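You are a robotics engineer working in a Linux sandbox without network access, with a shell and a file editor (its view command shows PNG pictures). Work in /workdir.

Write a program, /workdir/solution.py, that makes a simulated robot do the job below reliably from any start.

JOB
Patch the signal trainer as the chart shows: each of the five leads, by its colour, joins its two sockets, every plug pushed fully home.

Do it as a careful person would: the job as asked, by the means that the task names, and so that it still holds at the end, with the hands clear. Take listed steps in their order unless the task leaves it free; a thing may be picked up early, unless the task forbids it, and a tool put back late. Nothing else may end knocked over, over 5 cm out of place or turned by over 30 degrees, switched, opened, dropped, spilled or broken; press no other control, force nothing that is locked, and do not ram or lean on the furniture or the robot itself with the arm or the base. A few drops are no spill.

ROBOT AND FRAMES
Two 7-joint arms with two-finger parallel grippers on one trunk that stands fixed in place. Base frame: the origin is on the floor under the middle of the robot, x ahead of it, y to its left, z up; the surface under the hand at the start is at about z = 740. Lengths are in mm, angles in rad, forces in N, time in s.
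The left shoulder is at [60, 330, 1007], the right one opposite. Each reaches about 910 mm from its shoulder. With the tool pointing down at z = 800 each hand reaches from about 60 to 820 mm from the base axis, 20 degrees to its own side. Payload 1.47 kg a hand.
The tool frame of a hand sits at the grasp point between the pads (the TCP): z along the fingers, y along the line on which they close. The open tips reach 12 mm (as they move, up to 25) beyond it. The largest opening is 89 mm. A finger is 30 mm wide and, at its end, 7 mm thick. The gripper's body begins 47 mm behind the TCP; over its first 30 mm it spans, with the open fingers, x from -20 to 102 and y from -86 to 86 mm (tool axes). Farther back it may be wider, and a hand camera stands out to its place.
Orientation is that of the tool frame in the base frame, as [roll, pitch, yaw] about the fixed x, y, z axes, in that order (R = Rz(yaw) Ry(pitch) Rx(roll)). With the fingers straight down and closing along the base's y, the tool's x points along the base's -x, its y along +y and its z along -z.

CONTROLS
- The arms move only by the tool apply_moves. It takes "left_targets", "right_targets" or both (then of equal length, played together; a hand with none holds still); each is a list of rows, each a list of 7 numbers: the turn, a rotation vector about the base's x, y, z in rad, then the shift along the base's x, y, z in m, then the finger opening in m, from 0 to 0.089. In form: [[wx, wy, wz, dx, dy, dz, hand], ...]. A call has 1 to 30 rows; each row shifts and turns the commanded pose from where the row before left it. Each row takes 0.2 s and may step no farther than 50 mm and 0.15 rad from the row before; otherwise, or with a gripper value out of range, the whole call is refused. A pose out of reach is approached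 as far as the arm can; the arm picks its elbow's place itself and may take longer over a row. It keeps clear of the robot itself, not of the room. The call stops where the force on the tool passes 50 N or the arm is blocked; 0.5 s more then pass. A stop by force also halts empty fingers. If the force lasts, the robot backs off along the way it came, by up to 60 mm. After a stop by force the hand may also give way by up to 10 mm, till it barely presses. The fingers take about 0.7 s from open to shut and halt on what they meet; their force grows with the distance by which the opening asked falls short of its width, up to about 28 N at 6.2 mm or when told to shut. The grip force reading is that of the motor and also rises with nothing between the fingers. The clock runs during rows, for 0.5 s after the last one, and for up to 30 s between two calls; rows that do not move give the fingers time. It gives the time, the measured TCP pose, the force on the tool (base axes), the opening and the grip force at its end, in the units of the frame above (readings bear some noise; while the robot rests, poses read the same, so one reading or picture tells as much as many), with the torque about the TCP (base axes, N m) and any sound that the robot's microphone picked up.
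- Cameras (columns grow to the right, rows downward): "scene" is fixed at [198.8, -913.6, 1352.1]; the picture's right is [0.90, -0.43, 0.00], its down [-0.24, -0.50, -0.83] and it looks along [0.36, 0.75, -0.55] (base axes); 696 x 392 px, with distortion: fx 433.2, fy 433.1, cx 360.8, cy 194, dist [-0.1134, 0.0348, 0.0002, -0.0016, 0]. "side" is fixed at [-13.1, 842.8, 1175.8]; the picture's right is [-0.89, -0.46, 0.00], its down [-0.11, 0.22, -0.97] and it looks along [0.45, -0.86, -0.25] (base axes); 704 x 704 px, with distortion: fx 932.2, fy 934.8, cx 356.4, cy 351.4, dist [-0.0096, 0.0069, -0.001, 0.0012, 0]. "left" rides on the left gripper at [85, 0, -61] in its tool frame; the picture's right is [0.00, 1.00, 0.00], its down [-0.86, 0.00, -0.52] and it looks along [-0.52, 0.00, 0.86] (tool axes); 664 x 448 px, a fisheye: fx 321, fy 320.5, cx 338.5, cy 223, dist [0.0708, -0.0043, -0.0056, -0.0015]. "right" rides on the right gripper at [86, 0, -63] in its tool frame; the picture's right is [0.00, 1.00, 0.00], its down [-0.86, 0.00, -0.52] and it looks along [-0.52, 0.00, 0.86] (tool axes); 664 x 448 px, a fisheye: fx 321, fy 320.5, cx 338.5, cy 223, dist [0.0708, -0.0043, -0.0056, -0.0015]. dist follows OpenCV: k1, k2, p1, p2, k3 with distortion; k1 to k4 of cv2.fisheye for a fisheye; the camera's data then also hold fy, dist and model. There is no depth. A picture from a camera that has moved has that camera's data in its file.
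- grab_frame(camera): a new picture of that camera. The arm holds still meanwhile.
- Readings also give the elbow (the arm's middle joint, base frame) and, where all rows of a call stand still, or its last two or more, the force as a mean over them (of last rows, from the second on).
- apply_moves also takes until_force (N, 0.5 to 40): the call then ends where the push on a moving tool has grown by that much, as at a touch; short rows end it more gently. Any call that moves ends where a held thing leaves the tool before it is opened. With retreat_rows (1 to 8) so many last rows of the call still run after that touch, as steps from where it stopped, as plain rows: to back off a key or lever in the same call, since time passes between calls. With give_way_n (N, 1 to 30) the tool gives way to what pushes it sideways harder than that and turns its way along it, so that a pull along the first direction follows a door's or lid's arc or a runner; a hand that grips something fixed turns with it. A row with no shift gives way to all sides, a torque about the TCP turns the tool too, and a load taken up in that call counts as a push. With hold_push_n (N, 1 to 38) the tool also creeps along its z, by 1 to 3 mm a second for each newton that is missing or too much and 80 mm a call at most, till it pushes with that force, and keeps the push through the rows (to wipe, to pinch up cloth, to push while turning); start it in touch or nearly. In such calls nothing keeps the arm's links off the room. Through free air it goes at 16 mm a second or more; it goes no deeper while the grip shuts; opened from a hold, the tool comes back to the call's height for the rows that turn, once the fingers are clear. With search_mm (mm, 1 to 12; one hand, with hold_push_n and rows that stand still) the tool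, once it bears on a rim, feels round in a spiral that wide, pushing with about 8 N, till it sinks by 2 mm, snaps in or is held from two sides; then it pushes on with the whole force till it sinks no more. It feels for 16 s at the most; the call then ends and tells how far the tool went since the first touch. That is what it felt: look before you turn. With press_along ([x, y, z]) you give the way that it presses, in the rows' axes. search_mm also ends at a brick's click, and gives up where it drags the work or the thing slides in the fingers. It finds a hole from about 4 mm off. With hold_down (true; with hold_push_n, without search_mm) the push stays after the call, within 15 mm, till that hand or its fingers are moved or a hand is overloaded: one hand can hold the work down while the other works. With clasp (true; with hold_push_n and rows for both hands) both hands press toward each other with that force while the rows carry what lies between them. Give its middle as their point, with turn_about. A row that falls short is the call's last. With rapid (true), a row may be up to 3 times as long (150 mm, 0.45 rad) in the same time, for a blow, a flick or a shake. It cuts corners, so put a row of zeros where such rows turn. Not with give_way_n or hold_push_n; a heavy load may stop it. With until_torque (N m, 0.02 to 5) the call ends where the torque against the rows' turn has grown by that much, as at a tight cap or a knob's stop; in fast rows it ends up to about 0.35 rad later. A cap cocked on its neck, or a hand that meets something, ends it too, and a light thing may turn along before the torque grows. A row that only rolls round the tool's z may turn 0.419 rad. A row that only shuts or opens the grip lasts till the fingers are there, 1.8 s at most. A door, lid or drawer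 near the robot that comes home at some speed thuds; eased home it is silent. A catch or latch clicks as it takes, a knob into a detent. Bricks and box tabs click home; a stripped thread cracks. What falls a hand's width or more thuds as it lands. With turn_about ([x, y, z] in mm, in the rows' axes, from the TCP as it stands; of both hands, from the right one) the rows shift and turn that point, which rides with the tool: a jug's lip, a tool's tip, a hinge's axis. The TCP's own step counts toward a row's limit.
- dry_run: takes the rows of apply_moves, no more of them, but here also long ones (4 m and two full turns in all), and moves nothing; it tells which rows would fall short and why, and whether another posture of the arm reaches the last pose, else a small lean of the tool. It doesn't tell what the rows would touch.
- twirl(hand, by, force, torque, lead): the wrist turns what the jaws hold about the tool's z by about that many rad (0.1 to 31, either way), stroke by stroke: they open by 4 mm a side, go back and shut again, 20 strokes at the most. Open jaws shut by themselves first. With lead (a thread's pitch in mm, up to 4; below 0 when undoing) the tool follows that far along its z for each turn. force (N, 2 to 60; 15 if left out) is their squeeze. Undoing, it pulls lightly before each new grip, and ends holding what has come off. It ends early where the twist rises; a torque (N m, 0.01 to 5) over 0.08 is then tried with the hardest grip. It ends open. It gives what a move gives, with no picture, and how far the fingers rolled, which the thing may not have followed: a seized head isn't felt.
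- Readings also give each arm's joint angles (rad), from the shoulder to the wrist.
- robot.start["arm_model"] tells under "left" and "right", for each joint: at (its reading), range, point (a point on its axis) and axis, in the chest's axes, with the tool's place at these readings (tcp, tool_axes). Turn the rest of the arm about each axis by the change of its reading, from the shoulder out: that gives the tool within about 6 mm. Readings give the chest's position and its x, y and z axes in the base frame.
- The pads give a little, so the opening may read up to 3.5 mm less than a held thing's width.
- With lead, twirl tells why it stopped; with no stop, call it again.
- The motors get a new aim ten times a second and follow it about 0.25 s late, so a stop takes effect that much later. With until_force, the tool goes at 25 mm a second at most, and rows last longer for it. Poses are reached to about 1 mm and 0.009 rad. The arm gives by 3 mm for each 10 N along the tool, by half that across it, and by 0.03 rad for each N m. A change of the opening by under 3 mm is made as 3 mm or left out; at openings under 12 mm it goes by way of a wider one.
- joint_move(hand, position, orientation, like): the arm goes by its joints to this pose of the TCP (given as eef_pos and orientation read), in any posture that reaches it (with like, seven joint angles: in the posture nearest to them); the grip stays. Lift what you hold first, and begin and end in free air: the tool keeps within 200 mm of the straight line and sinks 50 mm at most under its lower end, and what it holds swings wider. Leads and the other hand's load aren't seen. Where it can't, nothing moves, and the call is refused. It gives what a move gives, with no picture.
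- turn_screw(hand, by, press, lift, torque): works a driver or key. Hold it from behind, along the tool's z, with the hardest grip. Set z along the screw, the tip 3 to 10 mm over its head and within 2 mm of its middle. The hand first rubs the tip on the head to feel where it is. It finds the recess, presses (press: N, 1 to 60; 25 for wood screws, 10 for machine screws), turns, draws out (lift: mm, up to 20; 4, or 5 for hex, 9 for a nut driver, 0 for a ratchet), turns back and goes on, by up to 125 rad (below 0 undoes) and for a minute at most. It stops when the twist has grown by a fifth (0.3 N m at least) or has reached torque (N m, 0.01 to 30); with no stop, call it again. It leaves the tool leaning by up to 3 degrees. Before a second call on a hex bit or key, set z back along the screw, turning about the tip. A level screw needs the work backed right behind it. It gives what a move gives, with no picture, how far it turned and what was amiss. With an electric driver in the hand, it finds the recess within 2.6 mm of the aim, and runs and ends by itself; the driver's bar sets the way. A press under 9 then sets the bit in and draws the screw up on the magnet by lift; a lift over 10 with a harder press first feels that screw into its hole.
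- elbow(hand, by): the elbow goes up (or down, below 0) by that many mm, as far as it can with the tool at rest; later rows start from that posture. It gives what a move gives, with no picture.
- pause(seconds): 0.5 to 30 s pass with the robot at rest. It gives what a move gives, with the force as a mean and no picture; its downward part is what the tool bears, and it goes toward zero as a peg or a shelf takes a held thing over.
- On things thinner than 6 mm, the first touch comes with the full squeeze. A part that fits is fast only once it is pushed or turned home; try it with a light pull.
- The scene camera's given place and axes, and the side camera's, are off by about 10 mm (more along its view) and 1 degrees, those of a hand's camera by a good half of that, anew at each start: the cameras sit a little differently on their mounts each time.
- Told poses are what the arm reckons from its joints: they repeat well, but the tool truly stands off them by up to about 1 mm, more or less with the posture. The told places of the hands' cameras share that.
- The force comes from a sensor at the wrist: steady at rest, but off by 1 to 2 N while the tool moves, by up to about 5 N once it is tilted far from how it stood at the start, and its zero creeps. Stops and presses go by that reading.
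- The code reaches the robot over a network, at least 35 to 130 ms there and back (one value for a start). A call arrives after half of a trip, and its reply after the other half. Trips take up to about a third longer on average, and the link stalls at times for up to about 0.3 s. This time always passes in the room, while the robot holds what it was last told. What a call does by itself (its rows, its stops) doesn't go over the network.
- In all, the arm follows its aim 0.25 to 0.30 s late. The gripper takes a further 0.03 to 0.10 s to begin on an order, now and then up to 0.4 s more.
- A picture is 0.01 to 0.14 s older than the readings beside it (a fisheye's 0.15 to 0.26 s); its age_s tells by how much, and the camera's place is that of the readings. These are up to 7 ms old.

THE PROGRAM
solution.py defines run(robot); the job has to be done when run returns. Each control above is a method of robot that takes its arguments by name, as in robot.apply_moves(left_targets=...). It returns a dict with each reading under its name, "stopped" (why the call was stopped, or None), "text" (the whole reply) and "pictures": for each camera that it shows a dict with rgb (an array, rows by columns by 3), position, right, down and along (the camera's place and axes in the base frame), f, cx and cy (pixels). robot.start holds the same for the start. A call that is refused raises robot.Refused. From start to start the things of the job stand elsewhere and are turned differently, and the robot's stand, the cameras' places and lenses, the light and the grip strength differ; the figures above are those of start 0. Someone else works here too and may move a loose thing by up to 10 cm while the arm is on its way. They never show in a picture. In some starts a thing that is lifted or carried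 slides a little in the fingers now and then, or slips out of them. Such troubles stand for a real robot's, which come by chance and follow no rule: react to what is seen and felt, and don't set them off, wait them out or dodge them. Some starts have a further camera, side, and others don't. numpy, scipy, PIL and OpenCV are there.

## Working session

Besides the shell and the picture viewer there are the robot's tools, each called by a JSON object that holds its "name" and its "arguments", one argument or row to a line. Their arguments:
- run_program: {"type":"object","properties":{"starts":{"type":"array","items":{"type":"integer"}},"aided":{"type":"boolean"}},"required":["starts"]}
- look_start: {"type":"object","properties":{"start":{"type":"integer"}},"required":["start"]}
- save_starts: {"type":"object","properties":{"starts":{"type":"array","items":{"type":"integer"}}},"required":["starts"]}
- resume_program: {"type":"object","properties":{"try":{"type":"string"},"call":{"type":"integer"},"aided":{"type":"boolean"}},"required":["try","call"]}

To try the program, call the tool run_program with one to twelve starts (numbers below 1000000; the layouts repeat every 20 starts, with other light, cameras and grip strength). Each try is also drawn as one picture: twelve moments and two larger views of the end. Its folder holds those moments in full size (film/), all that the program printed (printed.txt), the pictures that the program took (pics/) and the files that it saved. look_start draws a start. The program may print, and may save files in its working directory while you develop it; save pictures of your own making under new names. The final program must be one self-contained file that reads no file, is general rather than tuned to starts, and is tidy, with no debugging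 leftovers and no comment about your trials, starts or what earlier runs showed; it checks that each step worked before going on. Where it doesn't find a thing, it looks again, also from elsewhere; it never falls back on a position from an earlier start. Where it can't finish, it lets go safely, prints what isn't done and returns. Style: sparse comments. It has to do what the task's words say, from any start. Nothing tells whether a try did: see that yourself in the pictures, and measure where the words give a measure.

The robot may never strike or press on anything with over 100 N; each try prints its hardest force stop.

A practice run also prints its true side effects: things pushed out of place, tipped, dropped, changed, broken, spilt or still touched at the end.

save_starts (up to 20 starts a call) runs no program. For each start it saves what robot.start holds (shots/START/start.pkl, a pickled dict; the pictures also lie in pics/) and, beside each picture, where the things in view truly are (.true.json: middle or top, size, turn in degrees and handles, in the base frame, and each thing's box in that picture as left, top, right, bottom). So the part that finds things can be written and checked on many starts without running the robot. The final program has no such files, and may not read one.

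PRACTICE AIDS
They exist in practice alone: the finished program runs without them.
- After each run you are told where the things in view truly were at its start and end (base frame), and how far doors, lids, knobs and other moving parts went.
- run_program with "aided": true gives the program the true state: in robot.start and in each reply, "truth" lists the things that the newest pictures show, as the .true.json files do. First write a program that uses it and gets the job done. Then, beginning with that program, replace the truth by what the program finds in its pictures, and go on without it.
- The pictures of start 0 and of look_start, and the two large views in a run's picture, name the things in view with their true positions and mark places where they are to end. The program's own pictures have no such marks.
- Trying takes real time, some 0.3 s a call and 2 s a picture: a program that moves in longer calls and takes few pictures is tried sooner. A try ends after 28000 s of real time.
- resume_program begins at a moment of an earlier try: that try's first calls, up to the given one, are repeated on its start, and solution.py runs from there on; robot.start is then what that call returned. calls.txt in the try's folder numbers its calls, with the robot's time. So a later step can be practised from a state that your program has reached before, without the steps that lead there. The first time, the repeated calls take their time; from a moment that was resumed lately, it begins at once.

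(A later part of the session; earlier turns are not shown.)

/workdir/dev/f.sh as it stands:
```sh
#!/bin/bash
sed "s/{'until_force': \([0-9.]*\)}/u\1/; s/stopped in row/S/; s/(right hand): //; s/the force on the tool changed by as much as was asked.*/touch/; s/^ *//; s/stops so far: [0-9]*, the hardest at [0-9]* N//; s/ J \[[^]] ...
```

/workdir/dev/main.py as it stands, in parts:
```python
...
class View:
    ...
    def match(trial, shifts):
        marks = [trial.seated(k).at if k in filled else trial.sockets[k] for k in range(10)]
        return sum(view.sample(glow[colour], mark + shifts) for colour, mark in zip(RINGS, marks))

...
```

```bash
cd /workdir; cat dev/body.py | tail -n +331; cat dev/tail.py; cat dev/x_droop.py
```

```text
    def socket_axes(self, k):
        """The hand square to the panel, rolled where that is needed to reach the socket."""
        poses = [Grip(self.panel.seated(k), lean=roll * DEG) for roll in range(0, 21, 4)]
        return next((g for g in poses if reachable(g.at, g.axes)), poses[-1]).axes

    # ---- handling

    def aim(self, plug):
        """Goes over a plug and measures it from there; returns it and a grip for it, each or None."""
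        arm, grip = self.arm, self.plan(plug) or Grip(plug)
        for _ in range(3):
            arm.opening = grip.opening
            arm.travel(grip.above, grip.axes)
            found = find_plugs(arm.look(), plug.colour, plug.at, 40, self.panel, self.seated())
            if not found:
                self.mistaken.append(plug)
                return None, None
            self.lying = [p for p in self.lying if p is not plug]
            plug = min(found, key=lambda p: np.linalg.norm(p.at - plug.at))
            self.lying.append(plug)
            grip = self.plan(plug)
            if grip is None or arm.is_near(grip.above, grip.axes, 15, 0.2):
                break
        return plug, grip

    def take(self, grip, back_off=1.0):
        """Feels its way down and closes the fingers; tells whether they hold something."""
        arm, down = self.arm, grip.axes[:, 2]
        arm.opening, near = grip.opening, grip.at - 16 * down
        if not (arm.travel(grip.above, grip.axes) and arm.move(near, grip.axes, rest=1)):
            return False
        arm.move(near, grip.axes, rest=0)
        if not arm.shift(grip.at - arm.at, step=2.5, until_force=2.5):
            if arm.at[2] > grip.at[2] + 5:
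                return False
            arm.shift(-back_off * down)
        arm.shut()
        if grip.square and arm.width > 18.2:
            # A cord is caught beside the plug.
            arm.grip(grip.opening)
            arm.shift(-3.5 * down)
            arm.shut()
            grip.square = arm.width < 18.2
        raised = np.clip((arm.width - 14.4) / 2, 0, 1.6) * UP
        grip.held, grip.tip = (grip.plug.place([[0, 0, 0], [PLUG_TIP, 0, 0]]) + raised - arm.at) @ arm.axes * [1, 0, 1]
        return arm.holding()

    def lift(self, plug):
        """Rises to travelling height, a little toward the lead's other end so that the cord stays slack."""
        arm, end = self.arm, self.other_end(plug)
        arm.rise(TRAVEL_Z - 55)
        if end is not None and arm.holding():
            slack = 35 * unit(at_height(end - arm.at, 0))
            slack -= max(0, slack @ self.panel.inward) * self.panel.inward
            arm.move(at_height(arm.at + slack, TRAVEL_Z), arm.axes, rest=0)
        arm.rise()
        return arm.holding()

    def set_down(self, grip):
        """Lays the held plug on a free spot, or back where it lay if it can't get there."""
        arm, spot = self.arm, self.free_spot(grip)
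        axes = Grip(spot, grip.turn).axes
        at = at_height(spot.at - axes @ grip.held, TABLE + FINGERTIP + 2)
        arm.rise()
        # Where a cord holds the hand down, it goes low and so keeps that cord slack.
        z = TRAVEL_Z if arm.is_up() else at[2] + 25
        arm.move(at_height(arm.at, z), arm.axes, rest=0)
        if not arm.travel(at_height(at, z), axes) and arm.holding():
            self.barred.append(spot.at)
            at, axes = grip.at, grip.axes
            arm.travel(at + axes[:, 2] * (z - at[2]) / axes[2, 2], axes)
        if arm.holding():
            arm.move(at - 25 * axes[:, 2], axes, rest=0)
            arm.shift(at - arm.at, step=3, until_force=2.5)

    def let_go(self):
        self.arm.grip(max(24.0, self.arm.width + 8) if self.arm.opening == 0 else self.arm.opening)
        self.arm.rise()
        self.arm.opening = 24.0

    def drag(self, pieces, pull, view):
        """Pinches the first free piece of a cord and draws it along itself, into the open part of the table."""
        def drawbacks(grip):
            tried = sum(np.linalg.norm(grip.at - at) < 15 for at in self.pinched)
            return tried, grip.cord_in_the_way(view) or grip.cord_in_the_way(self.overview)

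        arm, panel = self.arm, self.panel
        grips = sorted((Grip(piece, opening=16, back=0, lift=1.1) for piece in pieces), key=drawbacks)
        grip = first_clear(grips, [panel.box()] + [p.box() for p in self.lying + self.seated()])
        if grip is None:
            return False
        self.pinched.append(grip.at)
        self.take(grip, back_off=0)
        if arm.opening == 0 and arm.width > 1.2:
            goal = grip.plug.place([pull, 0, 0])
            along, before = np.clip([panel.along(goal), panel.before(goal)], [-190, 140], [220, 250])
            arm.move(arm.at + 25 * UP, arm.axes, rest=0)
            arm.move(panel.point(along, before, arm.at[2]), arm.axes)
        self.let_go()
        return True

    def haul_in(self, seated):
        """Pulls at the cord of a lead whose loose plug is nowhere to be seen."""
        self.tries[seated.colour] += 1
        return self.drag(trace_cord(self.overview, seated, 340)[:11:-1], 90, self.overview)

    def tip(self, grip):
        return self.arm.at + self.arm.axes @ grip.tip

    def depth(self, grip):
        return -self.panel.before(self.tip(grip))

    def allow_for_droop(self, grip, view):
        """A stiff cord may have held the plug's rear off the table; returns the angle by which it then hangs."""
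        arm, along = self.arm, unit(grip.tip - grip.held)
        axes = np.stack([along, [0, 1, 0], np.cross(along, [0, 1, 0])], 1)
        rolls = np.array([0] if arm.width < 15.8 else [-30, 30, 45]) * DEG
        angle, slide = find_droop(view, arm.at + arm.axes @ grip.held, arm.axes @ axes, rolls)
        grip.held, grip.tip = grip.held + tipped([[0, 0, 0], [PLUG_TIP, 0, 0]], angle, slide) @ axes.T
        return angle

    def line_up(self, grip, k):
        """Brings the pin of the held plug just before socket k; tells whether it got there."""
        arm = self.arm

        def target(gap):
            return at_height(self.panel.sockets[k] - gap * self.panel.inward, SOCKET_Z)

        def pose(gap, droop=0.0):
            axes = self.socket_axes(k) @ nose_down(-droop)
            return target(gap) - axes @ grip.tip, axes

        at, axes = pose(22)
        if not arm.travel(at_height(at, TRAVEL_Z), axes) or self.shifted(arm.look()) or not arm.move(at, axes, rest=3):
            return False
        view = arm.look()
        if not (arm.holding() and self.track_panel(view)):
            return False
        if not arm.move(*pose(7, self.allow_for_droop(grip, view)), rest=3):
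            return False
        self.track_panel(arm.look())
        for _ in range(3):
            error = target(3) - self.tip(grip)
            if np.linalg.norm(error) > 0.4:
                arm.shift(error)
        return arm.holding()

    def enter(self, grip):
        """Slides the pin into the socket, feeling round for it if the pin meets the rim."""
        arm, inward = self.arm, self.panel.inward
        if not arm.shift(10 * inward, step=1.5, until_force=7) and self.depth(grip) < 4:
            arm.play([arm.row()] * 3, hold_push_n=9, search_mm=5, press_along=inward.tolist())
        return arm.holding() and self.depth(grip) > 3.5

    def push_home(self, grip, unloaded):
        """Pushes in stages, giving way sideways, till two stages after the plug has snapped in."""
        arm, inward = self.arm, self.panel.inward
        # Twisted to and fro, a tight plug goes in at a force that doesn't shift the trainer.
        # The first stroke leads away from the wrist's stop, where the call would end.
        stroke = (-8 if arm.joints[6] < -2.9 else 8) * DEG * inward
        twist = [arm.row(turn=sign * stroke) for sign in (1, -1, -1, 1)]
        arm.shift(np.clip(PIN_LENGTH - 3.5 - self.depth(grip), 1, 10) * inward, step=2.5)
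        stages, relief = 26, np.zeros(3)
        while True:
            load = arm.force - unloaded
            push = -load @ inward
            stages = min(stages, 2) if arm.snapped else stages
            too_far = push > (19 if arm.snapped else 26) or self.depth(grip) > PIN_LENGTH + 7
            if not stages or too_far or not arm.holding():
                break
            ahead = 1.7 if arm.snapped or push < 12 else 0.7
            aside = np.clip((load + push * inward) / 4, -1.2, 1.2)
            rows = [arm.row(shift=ahead * inward + aside), *(twist if push > 8 else []), arm.row(), arm.row()]
            arm.play(rows, turn_about=(arm.axes @ grip.held).tolist())
            stages, relief = stages - 1, relief + aside
        arm.shift(min(0, 1 - push) / 2.5 * inward - 0.7 * relief)

    def insert(self, grip, k):
        """Leaves the held plug in socket k, or else on the table."""
        arm = self.arm
        if self.line_up(grip, k):
            unloaded, arm.snapped = arm.force, False
            if self.enter(grip):
                self.push_home(grip, unloaded)
            if arm.snapped or self.depth(grip) > 8:
                self.let_go()
                return self.secure(k, arm.snapped)
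            arm.shift(-(self.depth(grip) + 20) * self.panel.inward, step=4)
        if arm.holding():
            self.set_down(grip)
        self.let_go()

    def secure(self, k, snapped):
        """Pushes the plug in socket k again unless it was heard to snap in and is seen to be home."""
        arm = self.arm
        self.filled.add(k)
        self.home.discard(k)
        for pushes_left in 2, 1, 0:
            view = arm.look()
            self.track_panel(view)
            proud = standing_proud(view, self.panel, k)
            if (snapped or not pushes_left) and proud is not None and proud < PROUD:
                self.home.add(k)
            if k in self.home or not pushes_left:
                return
            lean = np.arcsin(self.socket_axes(k)[2, 1])
            grip = Grip(self.panel.seated(k, max(proud or 0, 0)), lean=lean, lift=1.5 - 19 * lean)
            unloaded, arm.snapped = arm.force, False
            if self.take(grip):
                self.push_home(grip, unloaded)
            elif arm.opening == 0:
                self.filled.discard(k)
            snapped |= arm.snapped
            self.let_go()
            if k not in self.filled:
                return

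    def patch_one(self, plug, k):
        self.tries[plug.colour] += 1
        plug, grip = self.aim(plug)
        taken = grip and self.take(grip)
        if taken and self.lift(plug):
            if grip.square and self.arm.is_up():
                return self.insert(grip, k)
            self.set_down(grip)
        self.let_go()
        if plug and not taken:
            self.drag(trace_cord(plug.view, plug, 190)[2:], -60, plug.view)

    def inspect(self):
        """Looks at all ten sockets from close by and sees to any plug that isn't home."""
        for group in (1, 2), (4, 5, 6), (7, 8, 9), (10, 11):
            middle = self.panel.sockets[list(group)].mean(0)
            view = self.look_from(at_height(middle - 40 * self.panel.inward, TRAVEL_Z))
            self.track_panel(view)
            for k, proud in [(k, standing_proud(view, self.panel, k)) for k in group]:
                if k in self.filled if proud is None else proud >= PROUD or k not in self.home:
                    self.arm.travel(Grip(self.panel.seated(k)).above, self.socket_axes(k))
                    self.secure(k, k in self.home)

    def work(self):
        Arm(self.robot, 'left').move(np.array([380.0, 330.0, 1130.0]), tool_axes(45 * DEG), rest=0)
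        if not any(self.calibrate() for _ in range(3)):
            print('The panel of the trainer was not found.')
            return
        self.arm.opening = 24.0
        for _ in range(3):
            self.survey()
            while len(self.filled) < 10 and sum(self.tries.values()) < MOST_TRIES:
                if self.lying:
                    self.patch_one(*self.choose())
                elif not any(self.haul_in(plug) for plug in self.seated() if self.missing(plug.colour)):
                    break
                self.survey()
            self.inspect()
            if len(self.home) == 10:
                break
        self.look_from(self.panel.point(0, 200, TABLE + 280))

    def give_up(self):
        if self.arm.holding():
            self.arm.shift((TABLE + FINGERTIP + 2 - self.arm.at[2]) * UP, step=5, until_force=2.5)
        self.let_go()


def run(robot):
    job = Job(robot)
    try:
        job.work()
    except Exception as error:
        print(f'Stopped early: {error!r}')
        job.give_up()
    for colour, sockets in CHART.items():
        if not job.home.issuperset(sockets):
            print(f'Not done: the {colour} lead is not plugged home at both ends.')


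# ---- development logging
import pickle as _pk, time as _tm, traceback as _tb
np.set_printoptions(precision=1, suppress=True, legacy='1.25', linewidth=200)
_G = [None]; _F = None; _LOG = []; _J = [None]; _N = [0]; _DEPTH = [0]
def _P(*a): print('  ' * _DEPTH[0], *a, file=_F, flush=True)
def _s(x):
    if isinstance(x, Plug): return f'{x.colour}{x.at}@{np.degrees(x.yaw):.0f}/{x.score:.2f}'
    if isinstance(x, Grip): return f'Grip(sq={x.square},turn={np.degrees(x.turn):.0f},lean={np.degrees(np.arccos(min(1,-x.axes[2,2]))):.0f},w={x.opening},z={x.at[2]:.1f},held={getattr(x,"held",None)})'
    if isinstance(x, list) and len(x) > 10: return f'[{len(x)}]'
    if isinstance(x, (list, tuple)): return '[' + ', '.join(map(_s, x)) + ']'
    if isinstance(x, dict): return str(list(x))
    if isinstance(x, (View, Job, Panel)): return ''
    if isinstance(x, float): return f'{x:.2f}'
    return str(x)
def _wrap(f, name, enter):
    def g(*a, **k):
        if enter: _P('>', name, *map(_s, a)); _DEPTH[0] += 1
        t = _tm.process_time()
        if name == 'take': _G[0] = a[1]
        try: r = f(*a, **k)
        finally: _DEPTH[0] -= enter
        j = _J[0]; extra = ''
        if name in ('calibrate', 'track_panel') and j.panel: extra = f'{j.panel.middle} {np.degrees(j.panel.yaw):.2f} ' + (f'{j.arm.mount[:3]}' if name == 'calibrate' else '')
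        if name == 'survey': extra = _s(j.lying)
        if name == 'take': extra = _s(a[1])
        if name == 'push_home': extra = str(j.arm.snapped)
        if name == 'fit_mount': r_ = r[2]
        else: r_ = r
        _P('<', name, *([] if enter else map(_s, a[-1:] if name == 'standing_proud' else [])), '=', _s(r_), extra, f'cpu{_tm.process_time()-t:.1f}' if _tm.process_time()-t > 2 else '')
        return r
    return g
class _Spy:
    def __init__(s, r): s.r = r; s.start = r.start; s.Refused = r.Refused
    def __getattr__(s, name):
        def call(**k):
            try: r = getattr(s.r, name)(**k)
            except s.Refused as e: _P('REFUSED', name, str(e)[:300]); raise
            _N[0] += 1; j = _J[0]
            if name == 'grab_frame':
                a = j.arm; tag = [f.name for f in _tb.extract_stack() if f.name in vars(Job) and f.name != 'look_from'][-1]
                p = dict(r['pictures'][k['camera']]); p['rgb'] = cv2.imencode('.png', p['rgb'])[1]
                _LOG.append(dict(call=_N[0], tag=tag, pic=p, at=a.at, axes=a.axes, width=a.width, mount=a.mount, truth=r.get('truth'), filled=set(j.filled), panel=j.panel and (j.panel.middle, j.panel.yaw), grip=_G[0] and (_G[0].plug.colour, getattr(_G[0], 'held', None))))
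                _P(f'#{_N[0]} PIC {len(_LOG)-1} {tag}')
            elif name != 'dry_run':
                side = 'left' if 'left_targets' in k else 'right'
                text = [l for l in r['text'].split('\n') if not l.startswith(('left', 'right', 'chest', 'time', 'done')) and l.strip()]
                o = {x: y for x, y in k.items() if not x.endswith('targets') and x not in ('turn_about', 'press_along', 'position', 'orientation', 'like')}
                _P(f'#{_N[0]} t{r["time_s"]:.0f} {side[0]} n{len(k.get(side+"_targets",[]))}', np.array(r[side+'_eef_pos']), 'F', np.array(r.get(side+'_mean force', r[side+'_wrist_force'])), 'w', r[side+'_grip_width'], 'J', np.array(r[side+'_joint angles'])[[0,2,6]], o or '', ' | '.join(text)[:260])
            return r
        return call
for _n in _ENTER if '_ENTER' in globals() else 'calibrate survey aim take set_down insert patch_one inspect secure line_up enter push_home drag haul_in'.split():
    if hasattr(Job, _n): setattr(Job, _n, _wrap(getattr(Job, _n), _n, 1))
for _n in 'track_panel plan free_spot choose'.split():
    if hasattr(Job, _n): setattr(Job, _n, _wrap(getattr(Job, _n), _n, 0))
for _n in 'fit_mount standing_proud find_droop'.split():
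    if _n in globals(): globals()[_n] = _wrap(globals()[_n], _n, 0)
def run(robot):
    global _F, MOST_TRIES
    MOST_TRIES = 17
    _F = open('log.txt', 'w'); _J[0] = j = Job(_Spy(robot))
    try: (_experiment if '_experiment' in globals() else Job.work)(j)
    except Exception: _P(_tb.format_exc()); print('EXCEPTION', _tb.format_exc()[-300:])
    finally: _pk.dump(_LOG, open('log.pkl', 'wb')); _P('END', j.home, j.tries); print(len(j.home), list(j.tries.values()))

def _experiment(j):
    j.calibrate(); j.arm.opening = 24.0; j.filled = {7, 8}; j.home = {7, 8}; j.survey()
    j.patch_one([p for p in j.lying if p.colour == 'blue'][0], 2)
    j.survey()
```

```bash
cd /workdir; ls runs | tail -20; for d in runs/041* runs/042*; do echo $d; cat $d/log.txt 2>/dev/null | dev/f.sh 170 | head -30; done; grep -n "" runs/040_start21059/log.txt | sed -n '/#12[0-9] /,/#175 /p' | cut -d: -f2- | dev/f.sh 170 | head -80
```

```text
035_start7000
036_start20019
036_start20020
036_start283
036_start7000
037_start20019
038_start20019
039_start20019
040_start21005
040_start21011
040_start21012
040_start21013
040_start21016
040_start21018
040_start21019
040_start21031
040_start21039
040_start21059
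041_start21059
042_start20019
runs/041_start21059
runs/042_start20019
#120 t237 r n2 [489.3 -76.4 828.7] F [-0.6  0.7  0.4] w 13.5 u6 
#121 t240 r n2 [ 493.7 -110.3  884.6] F [-0.4  0.5  0.1] w 13.5 u6 
> set_down  Grip(sq=False,turn=0,lean=16,w=22,z=770.1,held=[-1.6  0.  28.8])
< free_spot = blue[ 480.8 -122.7  747. ]@65/0.00  
#122 t241 r n1 [ 494.8 -110.4  885.4] F [-0.3  0.5  0.1] w 13.5 u6 
#123 t243 r n8 [ 479.1 -125.5  885. ] F [-0.3  0.6  0.1] w 13.5 u6 
#124 t247 r n3 [ 478.4 -128.   791.2] F [-0.3  0.7  0.3] w 13.5 u6 
#125 t250 r n10 [ 478.9 -126.3  776.5] F [-0.4  0.4 -0.2] w 13.5 u2.5 S 8 touch
< set_down = None  
#126 t251 r n3 [ 478.8 -126.3  776.5] F [-0.5  0.4 -0.1] w 24.3  
#127 t256 r n3 [ 475.2 -133.9  885.1] F [-0.2  0.5  0.1] w 24.3 u6 
< patch_one = None  
> survey 
#128 t258 r n10 [ 455.5 -219.4 1039.8] F [-0.5  0.4  0.6] w 24.3  
#129 PIC 23 survey
< track_panel = [0, 4, 7, 8, 9, 10, 11, 5] [ 579.3 -201.7  786. ] 7.48  
< survey = None [white[305.3 -27.2 747. ]@95/0.97, white[ 334.2 -399.3  747. ]@-85/0.95, green[ 428.  -405.7  747. ]@-91/0.94, green[429.2 -35.7 747. ]@90/0.91, yellow[37
< choose = [blue[ 484.7 -104.   747. ]@76/0.66, 2]  
> patch_one  blue[ 484.7 -104.   747. ]@76/0.66 2
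> aim  blue[ 484.7 -104.   747. ]@76/0.66
< plan = Grip(sq=True,turn=0,lean=4,w=24,z=769.8,held=None)  
#130 t262 r n11 [ 480.4 -121.1  885.4] F [-0.1  0.7  0.2] w 24.3  
#131 PIC 24 aim
< plan = Grip(sq=True,turn=0,lean=4,w=24,z=769.8,held=None)  
< aim = [blue[ 485.3 -104.   747. ]@75/0.60, Grip(sq=True,turn=0,lean=4,w=24,z=769.8,held=None)]  
> take  Grip(sq=True,turn=0,lean=4,w=24,z=769.8,held=None)
#132 t264 r n3 [ 481.5 -121.1  885.7] F [-0.4  0.8  0.2] w 24.3  
#133 t268 r n4 [ 481.5 -114.6  785. ] F [-0.4  0.8  0.2] w 24.3 u6 
#134 t269 r n1 [ 483.2 -113.7  786.6] F [-0.5  0.2  0. ] w 24.3 u6 
#135 t271 r n8 [ 483.6 -113.3  769.2] F [-0.1  0.2  1.3] w 24.3 u2.5 
#136 t273 r n3 [ 483.5 -113.3  769.4] F [-0.6  0.3  0.9] w 16.5  
< take = True Grip(sq=True,turn=0,lean=4,w=24,z=769.8,held=[-8.   0.  21.9]) 
#137 t276 r n2 [ 482.  -116.6  829.3] F [-0.6  0.6 -0.5] w 16.5 u6 
#138 t279 r n2 [ 486.8 -149.2  886. ] F [-0.4  0.6  0.3] w 16.5 u6 
> insert  Grip(sq=True,turn=0,lean=4,w=24,z=769.8,held=[-8.   0.  21.9]) 2
> line_up  Grip(sq=True,turn=0,lean=4,w=24,z=769.8,held=[-8.   0.  21.9]) 2
#139 t286 r n30 [498.7 -98.2 885.3] F [-0.6  0.3  0. ] w 14.9 u6 
#140 t288 r n9 [502.  -86.1 885.1] F [-0.5  0.6  0.2] w 14.9 u6 
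#141 PIC 25 line_up
#142 t292 r n5 [502.5 -88.  807.5] F [-0.3  0.8 -0.1] w 14.3 u6 
#143 PIC 26 line_up
< track_panel = [6, 7, 0, 2, 4, 5, 9] [ 579.3 -202.2  786. ] 7.47  
< find_droop = [0.00, 0.00]  
#144 t294 r n4 [518.5 -87.1 806.8] F [-0.7  0.6 -0.1] w 14.3 u6 
#145 PIC 27 line_up
< track_panel = [5, 6, 7, 0, 3, 4] [ 579.5 -202.1  786. ] 7.71  
#146 t296 r n2 [522.3 -86.4 807.3] F [-0.9  0.3 -0.1] w 14.3  
#147 t297 r n2 [521.1 -86.1 807. ] F [-0.7  0.4 -0.2] w 14.3  
#148 t298 r n2 [522.5 -86.5 807.1] F [-0.5  0.7 -0.3] w 14.3  
< line_up = True  
> enter  Grip(sq=True,turn=0,lean=4,w=24,z=769.8,held=[-8.   0.  21.9])
#149 t300 r n8 [525.6 -85.2 806.7] F [-0.9  0.5 -0.4] w 14.3 u7 S 7 touch
#150 t317 r n3 [529.8 -84.8 799.1] F [-8.3 -0.3  0.5] w 14.3 {'hold_push_n': 9, 'search_mm': 5} the right tool went since the first touch: [4.3, 0.1, -6.9]
< enter = True  
> push_home  Grip(sq=True,turn=0,lean=4,w=24,z=769.8,held=[-8.   0.  21.9]) [-0.5  0.7 -0.3]
#151 t318 r n5 [530.3 -84.2 798.2] F [-23.7  -8.4   9.8] w 14.3  
#152 t320 r n7 [531.9 -84.4 797.1] F [-21.3  -5.2   4.5] w 14.3  
#153 t322 r n7 [532.6 -84.5 796.4] F [-18.2  -1.9  -0.1] w 14.3  
#154 t324 r n7 [533.  -84.5 796.1] F [-19.   -2.8   0.5] w 14.3  
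#155 t326 r n7 [533.8 -84.5 795.8] F [-19.2  -2.6  -1.1] w 14.3  
#156 t328 r n7 [534.2 -84.6 795.3] F [-19.5  -2.5  -1.3] w 14.3  
#157 t331 r n7 [534.6 -84.6 795. ] F [-19.3  -2.1  -1.4] w 14.3  
#158 t333 r n7 [535.  -84.6 794.6] F [-19.9  -2.   -1.2] w 14.3  
#159 t335 r n7 [535.6 -84.5 793.9] F [-21.1  -2.7  -1.5] w 14.3  
#160 t337 r n7 [536.  -84.6 793.4] F [-20.8  -2.   -2.5] w 14.3  
#161 t339 r n7 [536.7 -84.3 792.3] F [-20.3  -2.   -2.3] w 14.3  
#162 t341 r n7 [537.1 -84.3 791.7] F [-20.9  -2.4  -2.5] w 14.3  
#163 t343 r n7 [537.6 -84.3 791.2] F [-21.1  -1.9  -3. ] w 14.3  
#164 t345 r n7 [538.5 -83.9 790.5] F [-20.   -1.3  -3.9] w 14.3  
#165 t347 r n7 [539.2 -83.8 789.5] F [-19.8  -1.6  -4. ] w 14.3  
#166 t349 r n7 [540.1 -84.  788.3] F [-20.   -1.5  -3.5] w 14.3  
#167 t351 r n7 [540.9 -83.6 787.3] F [-19.8  -1.5  -3.9] w 14.3  
#168 t353 r n7 [541.6 -83.6 786.5] F [-19.9  -1.9  -4.1] w 14.3  
#169 t355 r n7 [544.9 -82.8 785.2] F [-14.2   0.7  -7.2] w 14.3  
#170 t357 r n7 [546.8 -81.8 785.2] F [-13.1   1.3  -6. ] w 14.3  
#171 t359 r n7 [548.3 -81.1 785.2] F [-13.1   0.6  -4.5] w 14.3  
#172 t361 r n7 [549.1 -81.  785.4] F [-11.    0.8  -3.6] w 14.3  
#173 t362 r n2 [548.2 -81.3 787. ] F [ -0.7   4.3 -13.8] w 14.3  
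< push_home = None False 
#174 t364 r n3 [548.4 -81.2 787. ] F [-0.3  0.5 -0.1] w 24.3  
```

```bash
cd /workdir; for d in runs/041* runs/042*; do echo $d; cat $d/printed.txt | cut -c1-150 | head -30; done; cat solution.py | head -0; ls dev/*.py -t | head; cat dev/lv.sh
```

```text
runs/041_start21059
0 0.1 0.2 [-11.1  -3.4   1.8] [-0.12, 0.1, -0.1] 14.3 None False
1 0.2 0.5 [-10.9  -2.7  -1.4] [-0.13, 0.21, -0.1] 14.3 None False
2 0.3 0.5 [-11.   -2.6  -2.9] [-0.14, 0.26, -0.07] 14.3 None False
3 0.7 0.8 [-11.3  -1.9  -5.7] [-0.13, 0.35, -0.08] 14.3 None False
4 0.8 1.0 [-10.6  -1.2  -9.3] [-0.12, 0.49, -0.04] 14.3 None False
5 1.1 1.7 [-11.2  -0.6 -11.8] [-0.14, 0.55, 0.0] 14.3 None False
6 1.3 3.9 [-11.   -0.8 -12.1] [-0.11, 0.54, 0.0] 14.3 None False
7 3.8 6.6 [-10.2   0.  -11. ] [-0.08, 0.48, 0.01] 14.3 None False
8 8.5 8.6 [ -8.7  -0.4 -10.4] [-0.09, 0.44, -0.02] 14.3 None False
9 9.0 9.6 [-10.8  -1.2 -10.9] [-0.07, 0.52, -0.02] 14.3 None False
runs/042_start20019
0 0.1 0.1 [-12.8  -6.4   7.5] [-0.07, 0.0, -0.12] 17.3 None False
1 0.0 0.0 [-12.   -6.9  10.4] [-0.11, -0.01, -0.16] 17.3 None False
2 -0.1 -0.2 [-11.6  -6.9  13.1] [-0.06, -0.13, -0.16] 17.3 None False
3 -0.1 -0.5 [-12.1  -7.8  16.4] [-0.12, -0.19, -0.2] 17.3 None False
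4 1.7 -8.4 [-6.7 -3.4  6.6] [0.05, -0.06, -0.08] 14.4 None False
5 2.0 -8.9 [-11.4  -5.8   9. ] [0.03, -0.14, -0.13] 14.4 None False
6 3.8 -9.8 [-10.3  -5.3   9.3] [-0.01, -0.2, -0.13] 14.4 None False
7 7.6 -10.8 [-8.1 -4.3 10.6] [0.03, -0.26, -0.12] 14.4 None False
8 10.7 -11.4 [-8.9 -5.4 12.7] [0.02, -0.3, -0.13] 14.4 None False
9 13.5 -12.1 [-8.2 -5.7 14.8] [-0.02, -0.3, -0.12] 14.4 None True
dev/final_040.py
dev/main.py
dev/body.py
dev/head.py
dev/t_hand4.py
dev/t_hand.py
dev/x_droop.py
dev/tail.py
dev/body_035.py
dev/head_035.py
#!/bin/bash
# key lines of a log
sed -e 's/the force on the tool changed by as much as was asked; the commanded pose now lies on the row.s line, as far along as the tool got/TOUCH/' -e 's/stopped in row //' -e 's/(right hand)//' $1/log.txt | grep -E "${2:-> patch_one|< pick|< insert|proud|free_spot|< calibrate|search_mm|heard|left the tool|reach|limit|blocked|Trace|Error}" | sed 's/^ *//' | cut -c1-${3:-190}
```

```bash
cd /workdir; cat dev/ins.py | head -40; for f in runs/0{2[5-9],3[0-9],40}_*/log.txt; do grep -H -A0 "search_mm" $f | sed 's/runs\///; s/\/log.txt://; s/ J \[[^]]*\]//; s/{.*}//; s/the right tool went since the first touch//' | tr -s ' ' | cut -c1-150; done | head -90
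```

```text
import re,sys,glob
def inserts(run):
    L=open(f'/workdir/runs/{run}/log.txt').read().split('\n'); out=[]; cur=None; w=None; score=colour=None
    for l in L:
        s=l.strip()
        m=re.match(r'< aim = \[(\w+)\[.*?\]@-?\d+/([\d.]+)',s)
        if m: colour,score=m[1],float(m[2])
        if s.startswith('> insert'): cur=dict(run=run,colour=colour,score=score,pics=[],search=None,snap=None,k=s.split()[-1],w=None,head=s)
        if cur is None: continue
        m=re.match(r'#\d+ PIC (\d+) line_up',s)
        if m: cur['pics'].append(int(m[1]))
        m=re.search(r' w ([\d.]+) J',s)
        if m and cur['w'] is None: cur['w']=float(m[1])
        m=re.search(r'first touch: \[([^\]]*)\]',s)
        if m: cur['search']=[float(x) for x in m[1].split(',')]
        if s.startswith('< push_home') and cur['snap'] is None: cur['snap']='True' in s
        if s.startswith('< insert'): out.append(cur); cur=None
    return out
if __name__=='__main__':
    A=[x for f in sorted(glob.glob('/workdir/runs/0[23]*/log.pkl')) if f.split('/')[-2]>='022' for x in inserts(f.split('/')[-2])]
    print(len(A), sum(bool(a['search']) for a in A), sum(not a['snap'] for a in A))
    for a in A:
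        if a['search'] or not a['snap']: print(a['run'],a['colour'],a['k'],a['score'],a['w'],a['pics'],a['search'],a['snap'])
025_start240 #120 t226 r n3 [ 557.2 -332.1 806.1] F [-6.1 -1.1 1.3] w 14.4 : [11.1, 1.6, 1.6] | stopped in row 3 (right hand): it sank and bears again
--
025_start240 #290 t557 r n3 [ 545.1 -227.6 807.3] F [-5.2 -0.5 1.4] w 14.4 : [11.6, 1.7, 1.8] | stops so far: 1, the hardest at 50 N | stopped in row 
025_start243 #142 t272 r n3 [ 656. -333.3 805.3] F [-7.2 -0. 1.8] w 14.4 : [5.1, 0.1, 0.4] | stopped in row 3 (right hand): it sank and bears again, o
--
025_start243 #345 t663 r n3 [ 665.8 -437.9 806.7] F [-6. -1.1 1. ] w 14.4 : [5.6, 0.4, 0.4] | stopped in row 3 (right hand): it sank and bears again, 
025_start253 #84 t153 r n3 [551.5 -41.7 806.6] F [-6.2 0.2 0.8] w 14.4 : [13.2, -2.3, -2.7] | stopped in row 3 (right hand): it sank and bears again, 
--
025_start253 #199 t361 r n3 [ 544.1 -320.1 806.8] F [-5. -1. 1.6] w 14.4 : [9.6, 0.0, 0.6] | stopped in row 3 (right hand): it sank and bears again, o
--
025_start253 #306 t570 r n3 [ 553.4 -145.1 805.7] F [-5.3 -1.2 1.7] w 14.4 : [5.5, 0.1, 0.3] | heard: snap | stopped in row 3 (right hand): it sank an
025_start256 #36 t78 r n3 [ 616.1 -442.8 806.4] F [-7.5 0.1 0.4] w 14.4 : [10.8, 0.1, 2.3] | stopped in row 3 (right hand): it sank and bears again, o
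025_start258 #89 t179 r n3 [563.9 -49.9 809. ] F [-7. -0.6 0.7] w 14.4 : [5.9, 0.5, 1.5] | stopped in row 3 (right hand): it sank and bears again, or 
025_start259 #245 t447 r n3 [ 528.7 -324.3 807.4] F [-5.3 -1.5 2.4] w 14.4 : [11.6, 1.9, 2.3] | stopped in row 3 (right hand): it sank and bears again
--
025_start259 #364 t675 r n3 [ 504.1 -185.6 804.8] F [-4.3 -2.3 3.1] w 14.4 : [6.3, 1.2, 0.6] | stopped in row 3 (right hand): it sank and bears again,
--
025_start259 #431 t800 r n3 [ 543.6 -393.8 807.6] F [-5.6 -2.1 2.7] w 14.4 : [11.1, 1.9, 1.9] | stopped in row 3 (right hand): it sank and bears again
028_start260 #120 t231 r n3 [ 554.9 -332.4 808.1] F [-5.9 -0.8 1.2] w 14.4 : [10.5, 0.9, 1.6] | stops so far: 1, the hardest at 50 N | stopped in row 
--
028_start260 #197 t384 r n3 [ 564. -402.4 808.5] F [-5.7 -0.6 1.2] w 14.4 : [10.9, 1.7, 1.6] | stops so far: 1, the hardest at 50 N | stopped in row 3
--
028_start260 #269 t526 r n3 [ 545.7 -263.6 808.1] F [-6. -0.6 1.3] w 14.4 : [11.0, 0.9, 2.0] | stops so far: 1, the hardest at 50 N | stopped in row 3
028_start263 #98 t188 r n3 [633.5 -88.4 806.7] F [-7.5 0.3 1.5] w 14.4 : [3.8, 0.7, 0.0] | stopped in row 3 (right hand): it sank and bears again, or 
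--
028_start263 #286 t529 r n3 [ 647.1 -227.6 806. ] F [-5.5 -0.7 0.6] w 14.4 : [5.3, 0.5, 0.5] | stopped in row 3 (right hand): it sank and bears again,
028_start264 #209 t394 r n3 [ 522.8 -192.1 807.6] F [-5. -0.4 1.6] w 14.4 : [11.9, -1.3, 1.7] | stopped in row 3 (right hand): it sank and bears again
028_start266 #240 t461 r n3 [602. -60.5 808.8] F [-5.3 -0. 2. ] w 14.4 : [10.2, -1.7, 1.5] | stopped in row 3 (right hand): it sank and bears again, o
028_start269 #36 t80 r n3 [ 632.1 -277.1 806.6] F [-7.9 0.2 -0.6] w 14.4 : [5.8, -1.2, 0.2]
--
028_start269 #236 t468 r n3 [ 623.4 -204.7 806.8] F [-6.7 -0.4 0. ] w 14.4 : [13.3, -3.0, 0.0] | stopped in row 3 (right hand): it sank and bears agai
028_start271 #413 t817 r n3 [656.2 -31.8 810.8] F [-8. -0.8 0.5] w 14.3 : [3.9, -1.0, 4.6] | stopped in row 3 (right hand): it sank and bears again, o
028_start278 #307 t599 r n3 [ 575.2 -328.7 806.8] F [-6.3 -0.8 2. ] w 14.3 : [5.6, 0.3, 0.6] | stopped in row 3 (right hand): it sank and bears again,
029_start283 #36 t68 r n3 [ 653.2 -297.2 809.6] F [-7.9 -0.6 2.6] w 14.4 : [4.9, 0.6, 0.4] | stopped in row 3 (right hand): it sank and bears again, o
--
029_start283 #291 t583 r n3 [ 644.3 -193. 806.9] F [-8.1 -0.8 3.2] w 14.4 : [4.7, 0.4, 0.1] | stopped in row 3 (right hand): it sank and bears again, 
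029_start291 #107 t219 r n3 [654.5 -30.5 808.6] F [-7.3 1.2 2.1] w 14.3 : [4.5, -0.8, 1.8] | stopped in row 3 (right hand): it sank and bears again, o
029_start293 #86 t173 r n3 [ 537.3 -321.9 810.6] F [-7.4 0.8 1.1] w 14.3 : [5.3, -1.0, 5.1] | stopped in row 3 (right hand): it sank and bears again, 
029_start296 #428 t886 r n3 [ 625.2 -232.1 807.1] F [-7.1 0.5 0.2] w 14.3 : [4.0, 0.5, -0.6] | stopped in row 3 (right hand): it sank and bears again,
029_start298 #125 t266 r n3 [ 568.8 -189.1 807.6] F [-5.6 0.1 1.5] w 14.4 : [11.0, 0.4, 1.2] | stopped in row 3 (right hand): it sank and bears again,
029_start299 #144 t307 r n3 [526.4 -51.2 809.2] F [-6. -0.8 2.1] w 17.3 : [5.6, 0.9, 1.6] | stopped in row 3 (right hand): it sank and bears again, or
--
029_start299 #198 t427 r n3 [529.9 -86.2 810.3] F [-6.2 -1. 1.9] w 14.4 : [6.0, 0.7, 1.7] | stopped in row 3 (right hand): it sank and bears again, or
030_start281 #137 t258 r n3 [536.8 -73.7 806.2] F [-4.5 -0.4 1.4] w 14.4 : [6.9, 0.7, 0.5] | stopped in row 3 (right hand): it sank and bears again, o
030_start284 #109 t190 r n3 [ 517.6 -261.3 807.5] F [-5.7 -0.1 1.5] w 14.4 : [10.1, -0.9, 1.5] | stopped in row 3 (right hand): it sank and bears agai
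--
030_start284 #258 t486 r n3 [ 527. -156.9 807.8] F [-6.2 0.7 0.4] w 14.4 : [11.7, 2.1, 2.7] | stopped in row 3 (right hand): it sank and bears again, 
030_start285 #155 t293 r n3 [594.7 -43. 805.7] F [-7.7 0.3 2.2] w 14.3 : [5.2, 0.5, -0.3] | stopped in row 3 (right hand): it sank and bears again, or
030_start288 #53 t110 r n3 [ 633.8 -354.5 806.9] F [-6.3 0.4 1.4] w 14.4 : [5.4, -0.1, 0.4] | stopped in row 3 (right hand): it sank and bears again, 
--
030_start288 #89 t178 r n3 [ 634. -389. 806.1] F [-5.7 -0.3 1.2] w 14.4 : [5.7, 0.0, 0.5] | stopped in row 3 (right hand): it sank and bears again, or
030_start289 #196 t398 r n3 [ 618.5 -171. 805.3] F [-7.2 -1.3 2. ] w 14.3 : [2.9, -0.2, 0.8] | stopped in row 3 (right hand): it sank and bears again,
030_start292 #132 t278 r n3 [584.1 -93. 807.1] F [-8.1 -0.6 0.2] w 14.4 : [4.7, 1.1, 0.0] | stopped in row 3 (right hand): it sank and bears again, or
030_start297 #36 t68 r n3 [ 496.3 -346.5 807.7] F [-4.5 -0.5 1.1] w 14.3 : [12.4, -1.2, 1.2] | stopped in row 3 (right hand): it sank and bears again,
--
030_start297 #169 t321 r n3 [ 490.8 -381.4 811.9] F [-6.1 0.6 1.8] w 14.3 : [10.2, -0.9, 1.5] | stopped in row 3 (right hand): it sank and bears again
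--
030_start297 #275 t543 r n3 [ 506.8 -207.5 805.8] F [-7.3 0. 2.2] w 14.3 : [5.7, -1.1, 0.7] | stopped in row 3 (right hand): it sank and bears again, 
030_start316 #311 t622 r n3 [ 622. -302.2 807.7] F [-7.8 0.8 1.5] w 14.4 : [7.1, 0.2, 2.8] | stopped in row 3 (right hand): it sank and bears again, o
--
030_start316 #381 t769 r n3 [ 615.2 -512.9 807.2] F [-6.7 0.9 0.4] w 14.4 : [13.8, -5.7, 0.6] | stopped in row 3 (right hand): it sank and bears again
031_start285 #209 t401 r n3 [ 596.4 -323.4 806.5] F [-5.5 -0.3 2. ] w 14.3 : [10.9, -0.4, 1.4] | stopped in row 3 (right hand): it sank and bears agai
--
031_start285 #315 t610 r n3 [ 594.3 -148.2 808.6] F [-6.3 -0.9 2.2] w 14.3 : [9.9, -0.9, 2.3] | stopped in row 3 (right hand): it sank and bears again
031_start292 #206 t402 r n3 [ 590.6 -374.3 807.3] F [-6.2 -0.1 1.3] w 14.4 : [10.2, 0.3, 1.5] | stopped in row 3 (right hand): it sank and bears again
031_start316 #84 t163 r n3 [ 628.7 -232.4 805.4] F [-5.8 -0.2 0.3] w 14.4 : [14.2, -1.7, -1.8] | stopped in row 3 (right hand): it sank and bears agai
035_start20009 #99 t179 r n3 [ 636.7 -344.7 807.6] F [-5.4 -1.1 1.4] w 14.5 : [10.2, 0.7, 1.4] | stopped in row 3 (right hand): it sank and bears agai
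035_start20011 #55 t116 r n3 [ 644. -240.6 808.1] F [-5.9 0.4 1.4] w 14.8 : [10.1, -0.6, 1.4] | stopped in row 3 (right hand): it sank and bears again
--
035_start20011 #113 t236 r n3 [654.3 -30.6 808.8] F [-7.7 0.5 1.6] w 14.4 : [5.1, -0.9, 3.8] | stopped in row 3 (right hand): it sank and bears again,
035_start20019 #118 t243 r n3 [533.4 -85.1 812. ] F [-7.6 -1.2 0.4] w 17.3 : [3.3, -1.1, 6.6] | stopped in row 3 (right hand): it sank and bears again
--
035_start20019 #171 t358 r n3 [531.8 -85.3 810.8] F [-8. -0.8 0.5] w 14.4 : [3.7, -1.6, 7.0] | stopped in row 3 (right hand): it sank and bears again,
--
035_start20019 #226 t474 r n3 [532.8 -85. 811.4] F [-7.9 -1.2 0.4] w 14.4 : [3.4, 0.2, 7.0]
--
035_start20019 #279 t578 r n3 [ 568.3 -326.9 806.9] F [-5.6 -1.6 1.3] w 14.4 : [11.3, 1.4, 1.5] | stopped in row 3 (right hand): it sank and bears aga
--
035_start20019 #542 t1096 r n3 [529.5 -84.3 813.7] F [-5.8 -0.6 1.6] w 14.4 : [7.2, 1.1, 1.0] | stopped in row 3 (right hand): it sank and bears again
--
035_start20019 #636 t1288 r n3 [544.8 -80.7 815.3] F [-8.5 -1.1 0.1] w 14.4 : [3.7, -1.1, 6.7] | stopped in row 3 (right hand): it sank and bears agai
035_start20020 #191 t394 r n3 [ 544.7 -264.6 805.5] F [-7.6 -1.1 -0.5] w 14.5 : [6.3, 0.6, 1.7] | stops so far: 1, the hardest at 50 N | stopped in ro
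036_start20019 #123 t244 r n3 [533.6 -84.7 806.3] F [-6. -1.4 1.4] w 17.3 : [6.5, 1.0, 1.3] | stopped in row 3 (right hand): it sank and bears again, 
--
036_start20019 #317 t630 r n3 [ 545.2 -152.9 807. ] F [-5.6 -2.2 1.1] w 14.4 : [6.3, 1.1, 0.9] | stopped in row 3 (right hand): it sank and bears agai
039_start20019 #35 t244 r n3 [530.5 -85.4 800.7] F [-7. -1.4 0.2] w 17.3 : [7.7, -0.3, 3.3] | stopped in row 3 (right hand): it sank and bears again, 
040_start21005 #305 t601 r n3 [ 590.5 -147.3 808.5] F [-6.3 -1.1 2.7] w 14.4 : [6.3, -0.2, 1.2] | stopped in row 3 (right hand): it sank and bears aga
040_start21013 #87 t179 r n3 [ 539.7 -321.4 807.8] F [-6.8 -0.2 2.6] w 14.4 : [5.1, -0.1, 2.1] | stopped in row 3 (right hand): it sank and bears agai
--
040_start21013 #282 t582 r n3 [ 542.4 -356.8 805.9] F [-7.1 0.6 -0.5] w 17.2 : [8.2, -0.5, 0.8] | stopped in row 3 (right hand): it sank and bears aga
```

```bash
cd /workdir; cat > dev/relief.py <<'E'
import re,glob,numpy as np
rows=[]
for f in sorted(glob.glob('/workdir/runs/0[234]*/log.txt')):
    run=f.split('/')[-2]
    if run<'028': continue
    L=[l.strip() for l in open(f)]; yaw=0; last=None; cur=None; ins=False
    for l in L:
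        m=re.search(r'< track_panel = .*\] (-?[\d.]+)\s*$',l)
        if m: yaw=np.radians(float(m[1]))
        m=re.match(r'#(\d+) t\d+ r n\d+ \[([^\]]*)\]',l)
        if m:
            last=np.array(m[2].split(),float); n=int(m[1])
            if cur is not None: cur.append(last)
        if l.startswith('> push_home'): cur=[last]; n0=n
        if l.startswith('< push_home'):
            c=np.array(cur)-cur[0]; left=np.array([-np.sin(yaw),np.cos(yaw),0]); inw=np.array([np.cos(yaw),np.sin(yaw),0])
            rows.append((run,n0,len(c),np.abs(c@left).max(),np.abs(c[:,2]).max(),(c@inw).max(),'True' in l)); cur=None
print(len(rows))
a=np.array([r[2:6] for r in rows]); print(np.quantile(a,[.5,.9,.99],axis=0).round(1))
for r in rows:
    if r[3]>4 or r[4]>4 or not r[6]: print(r[0],r[1],r[2],np.round(r[3:6],1),r[6])
E
python3 dev/relief.py
```

```text
582
[[ 9.   0.3  0.5 12.1]
 [12.   0.6  1.1 13.1]
 [24.   1.5  4.6 15.1]]
028_start271 413 29 [ 1.6  6.4 15.2] False
029_start291 107 18 [ 0.7  5.  15.6] True
029_start293 86 15 [ 0.6  4.6 13.9] True
030_start285 225 19 [1.5 1.4 7.3] False
030_start285 252 23 [1.2 1.1 3.6] False
030_start292 338 18 [1.3 0.8 8.7] False
030_start292 364 23 [1.5 0.6 2.4] False
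030_start316 398 24 [1.  0.8 6.4] False
030_start316 431 28 [1.4 0.9 8.6] False
035_start20011 113 18 [ 0.3  5.2 15.4] True
035_start20019 118 22 [0.4 3.  5.4] False
035_start20019 171 23 [0.4 0.8 5.5] False
035_start20019 226 21 [0.5 0.6 4.9] False
035_start20019 575 29 [ 5.8  4.  15. ] False
035_start20019 636 29 [ 1.5  3.6 12.5] False
040_start21013 87 16 [ 0.4  4.2 14.1] True
040_start21019 174 24 [ 0.5  4.6 15.5] True
040_start21031 109 16 [ 0.4  4.2 14.4] True
040_start21039 179 19 [ 0.5  4.6 14.2] True
040_start21059 150 24 [ 1.2 13.9 19.6] False
```

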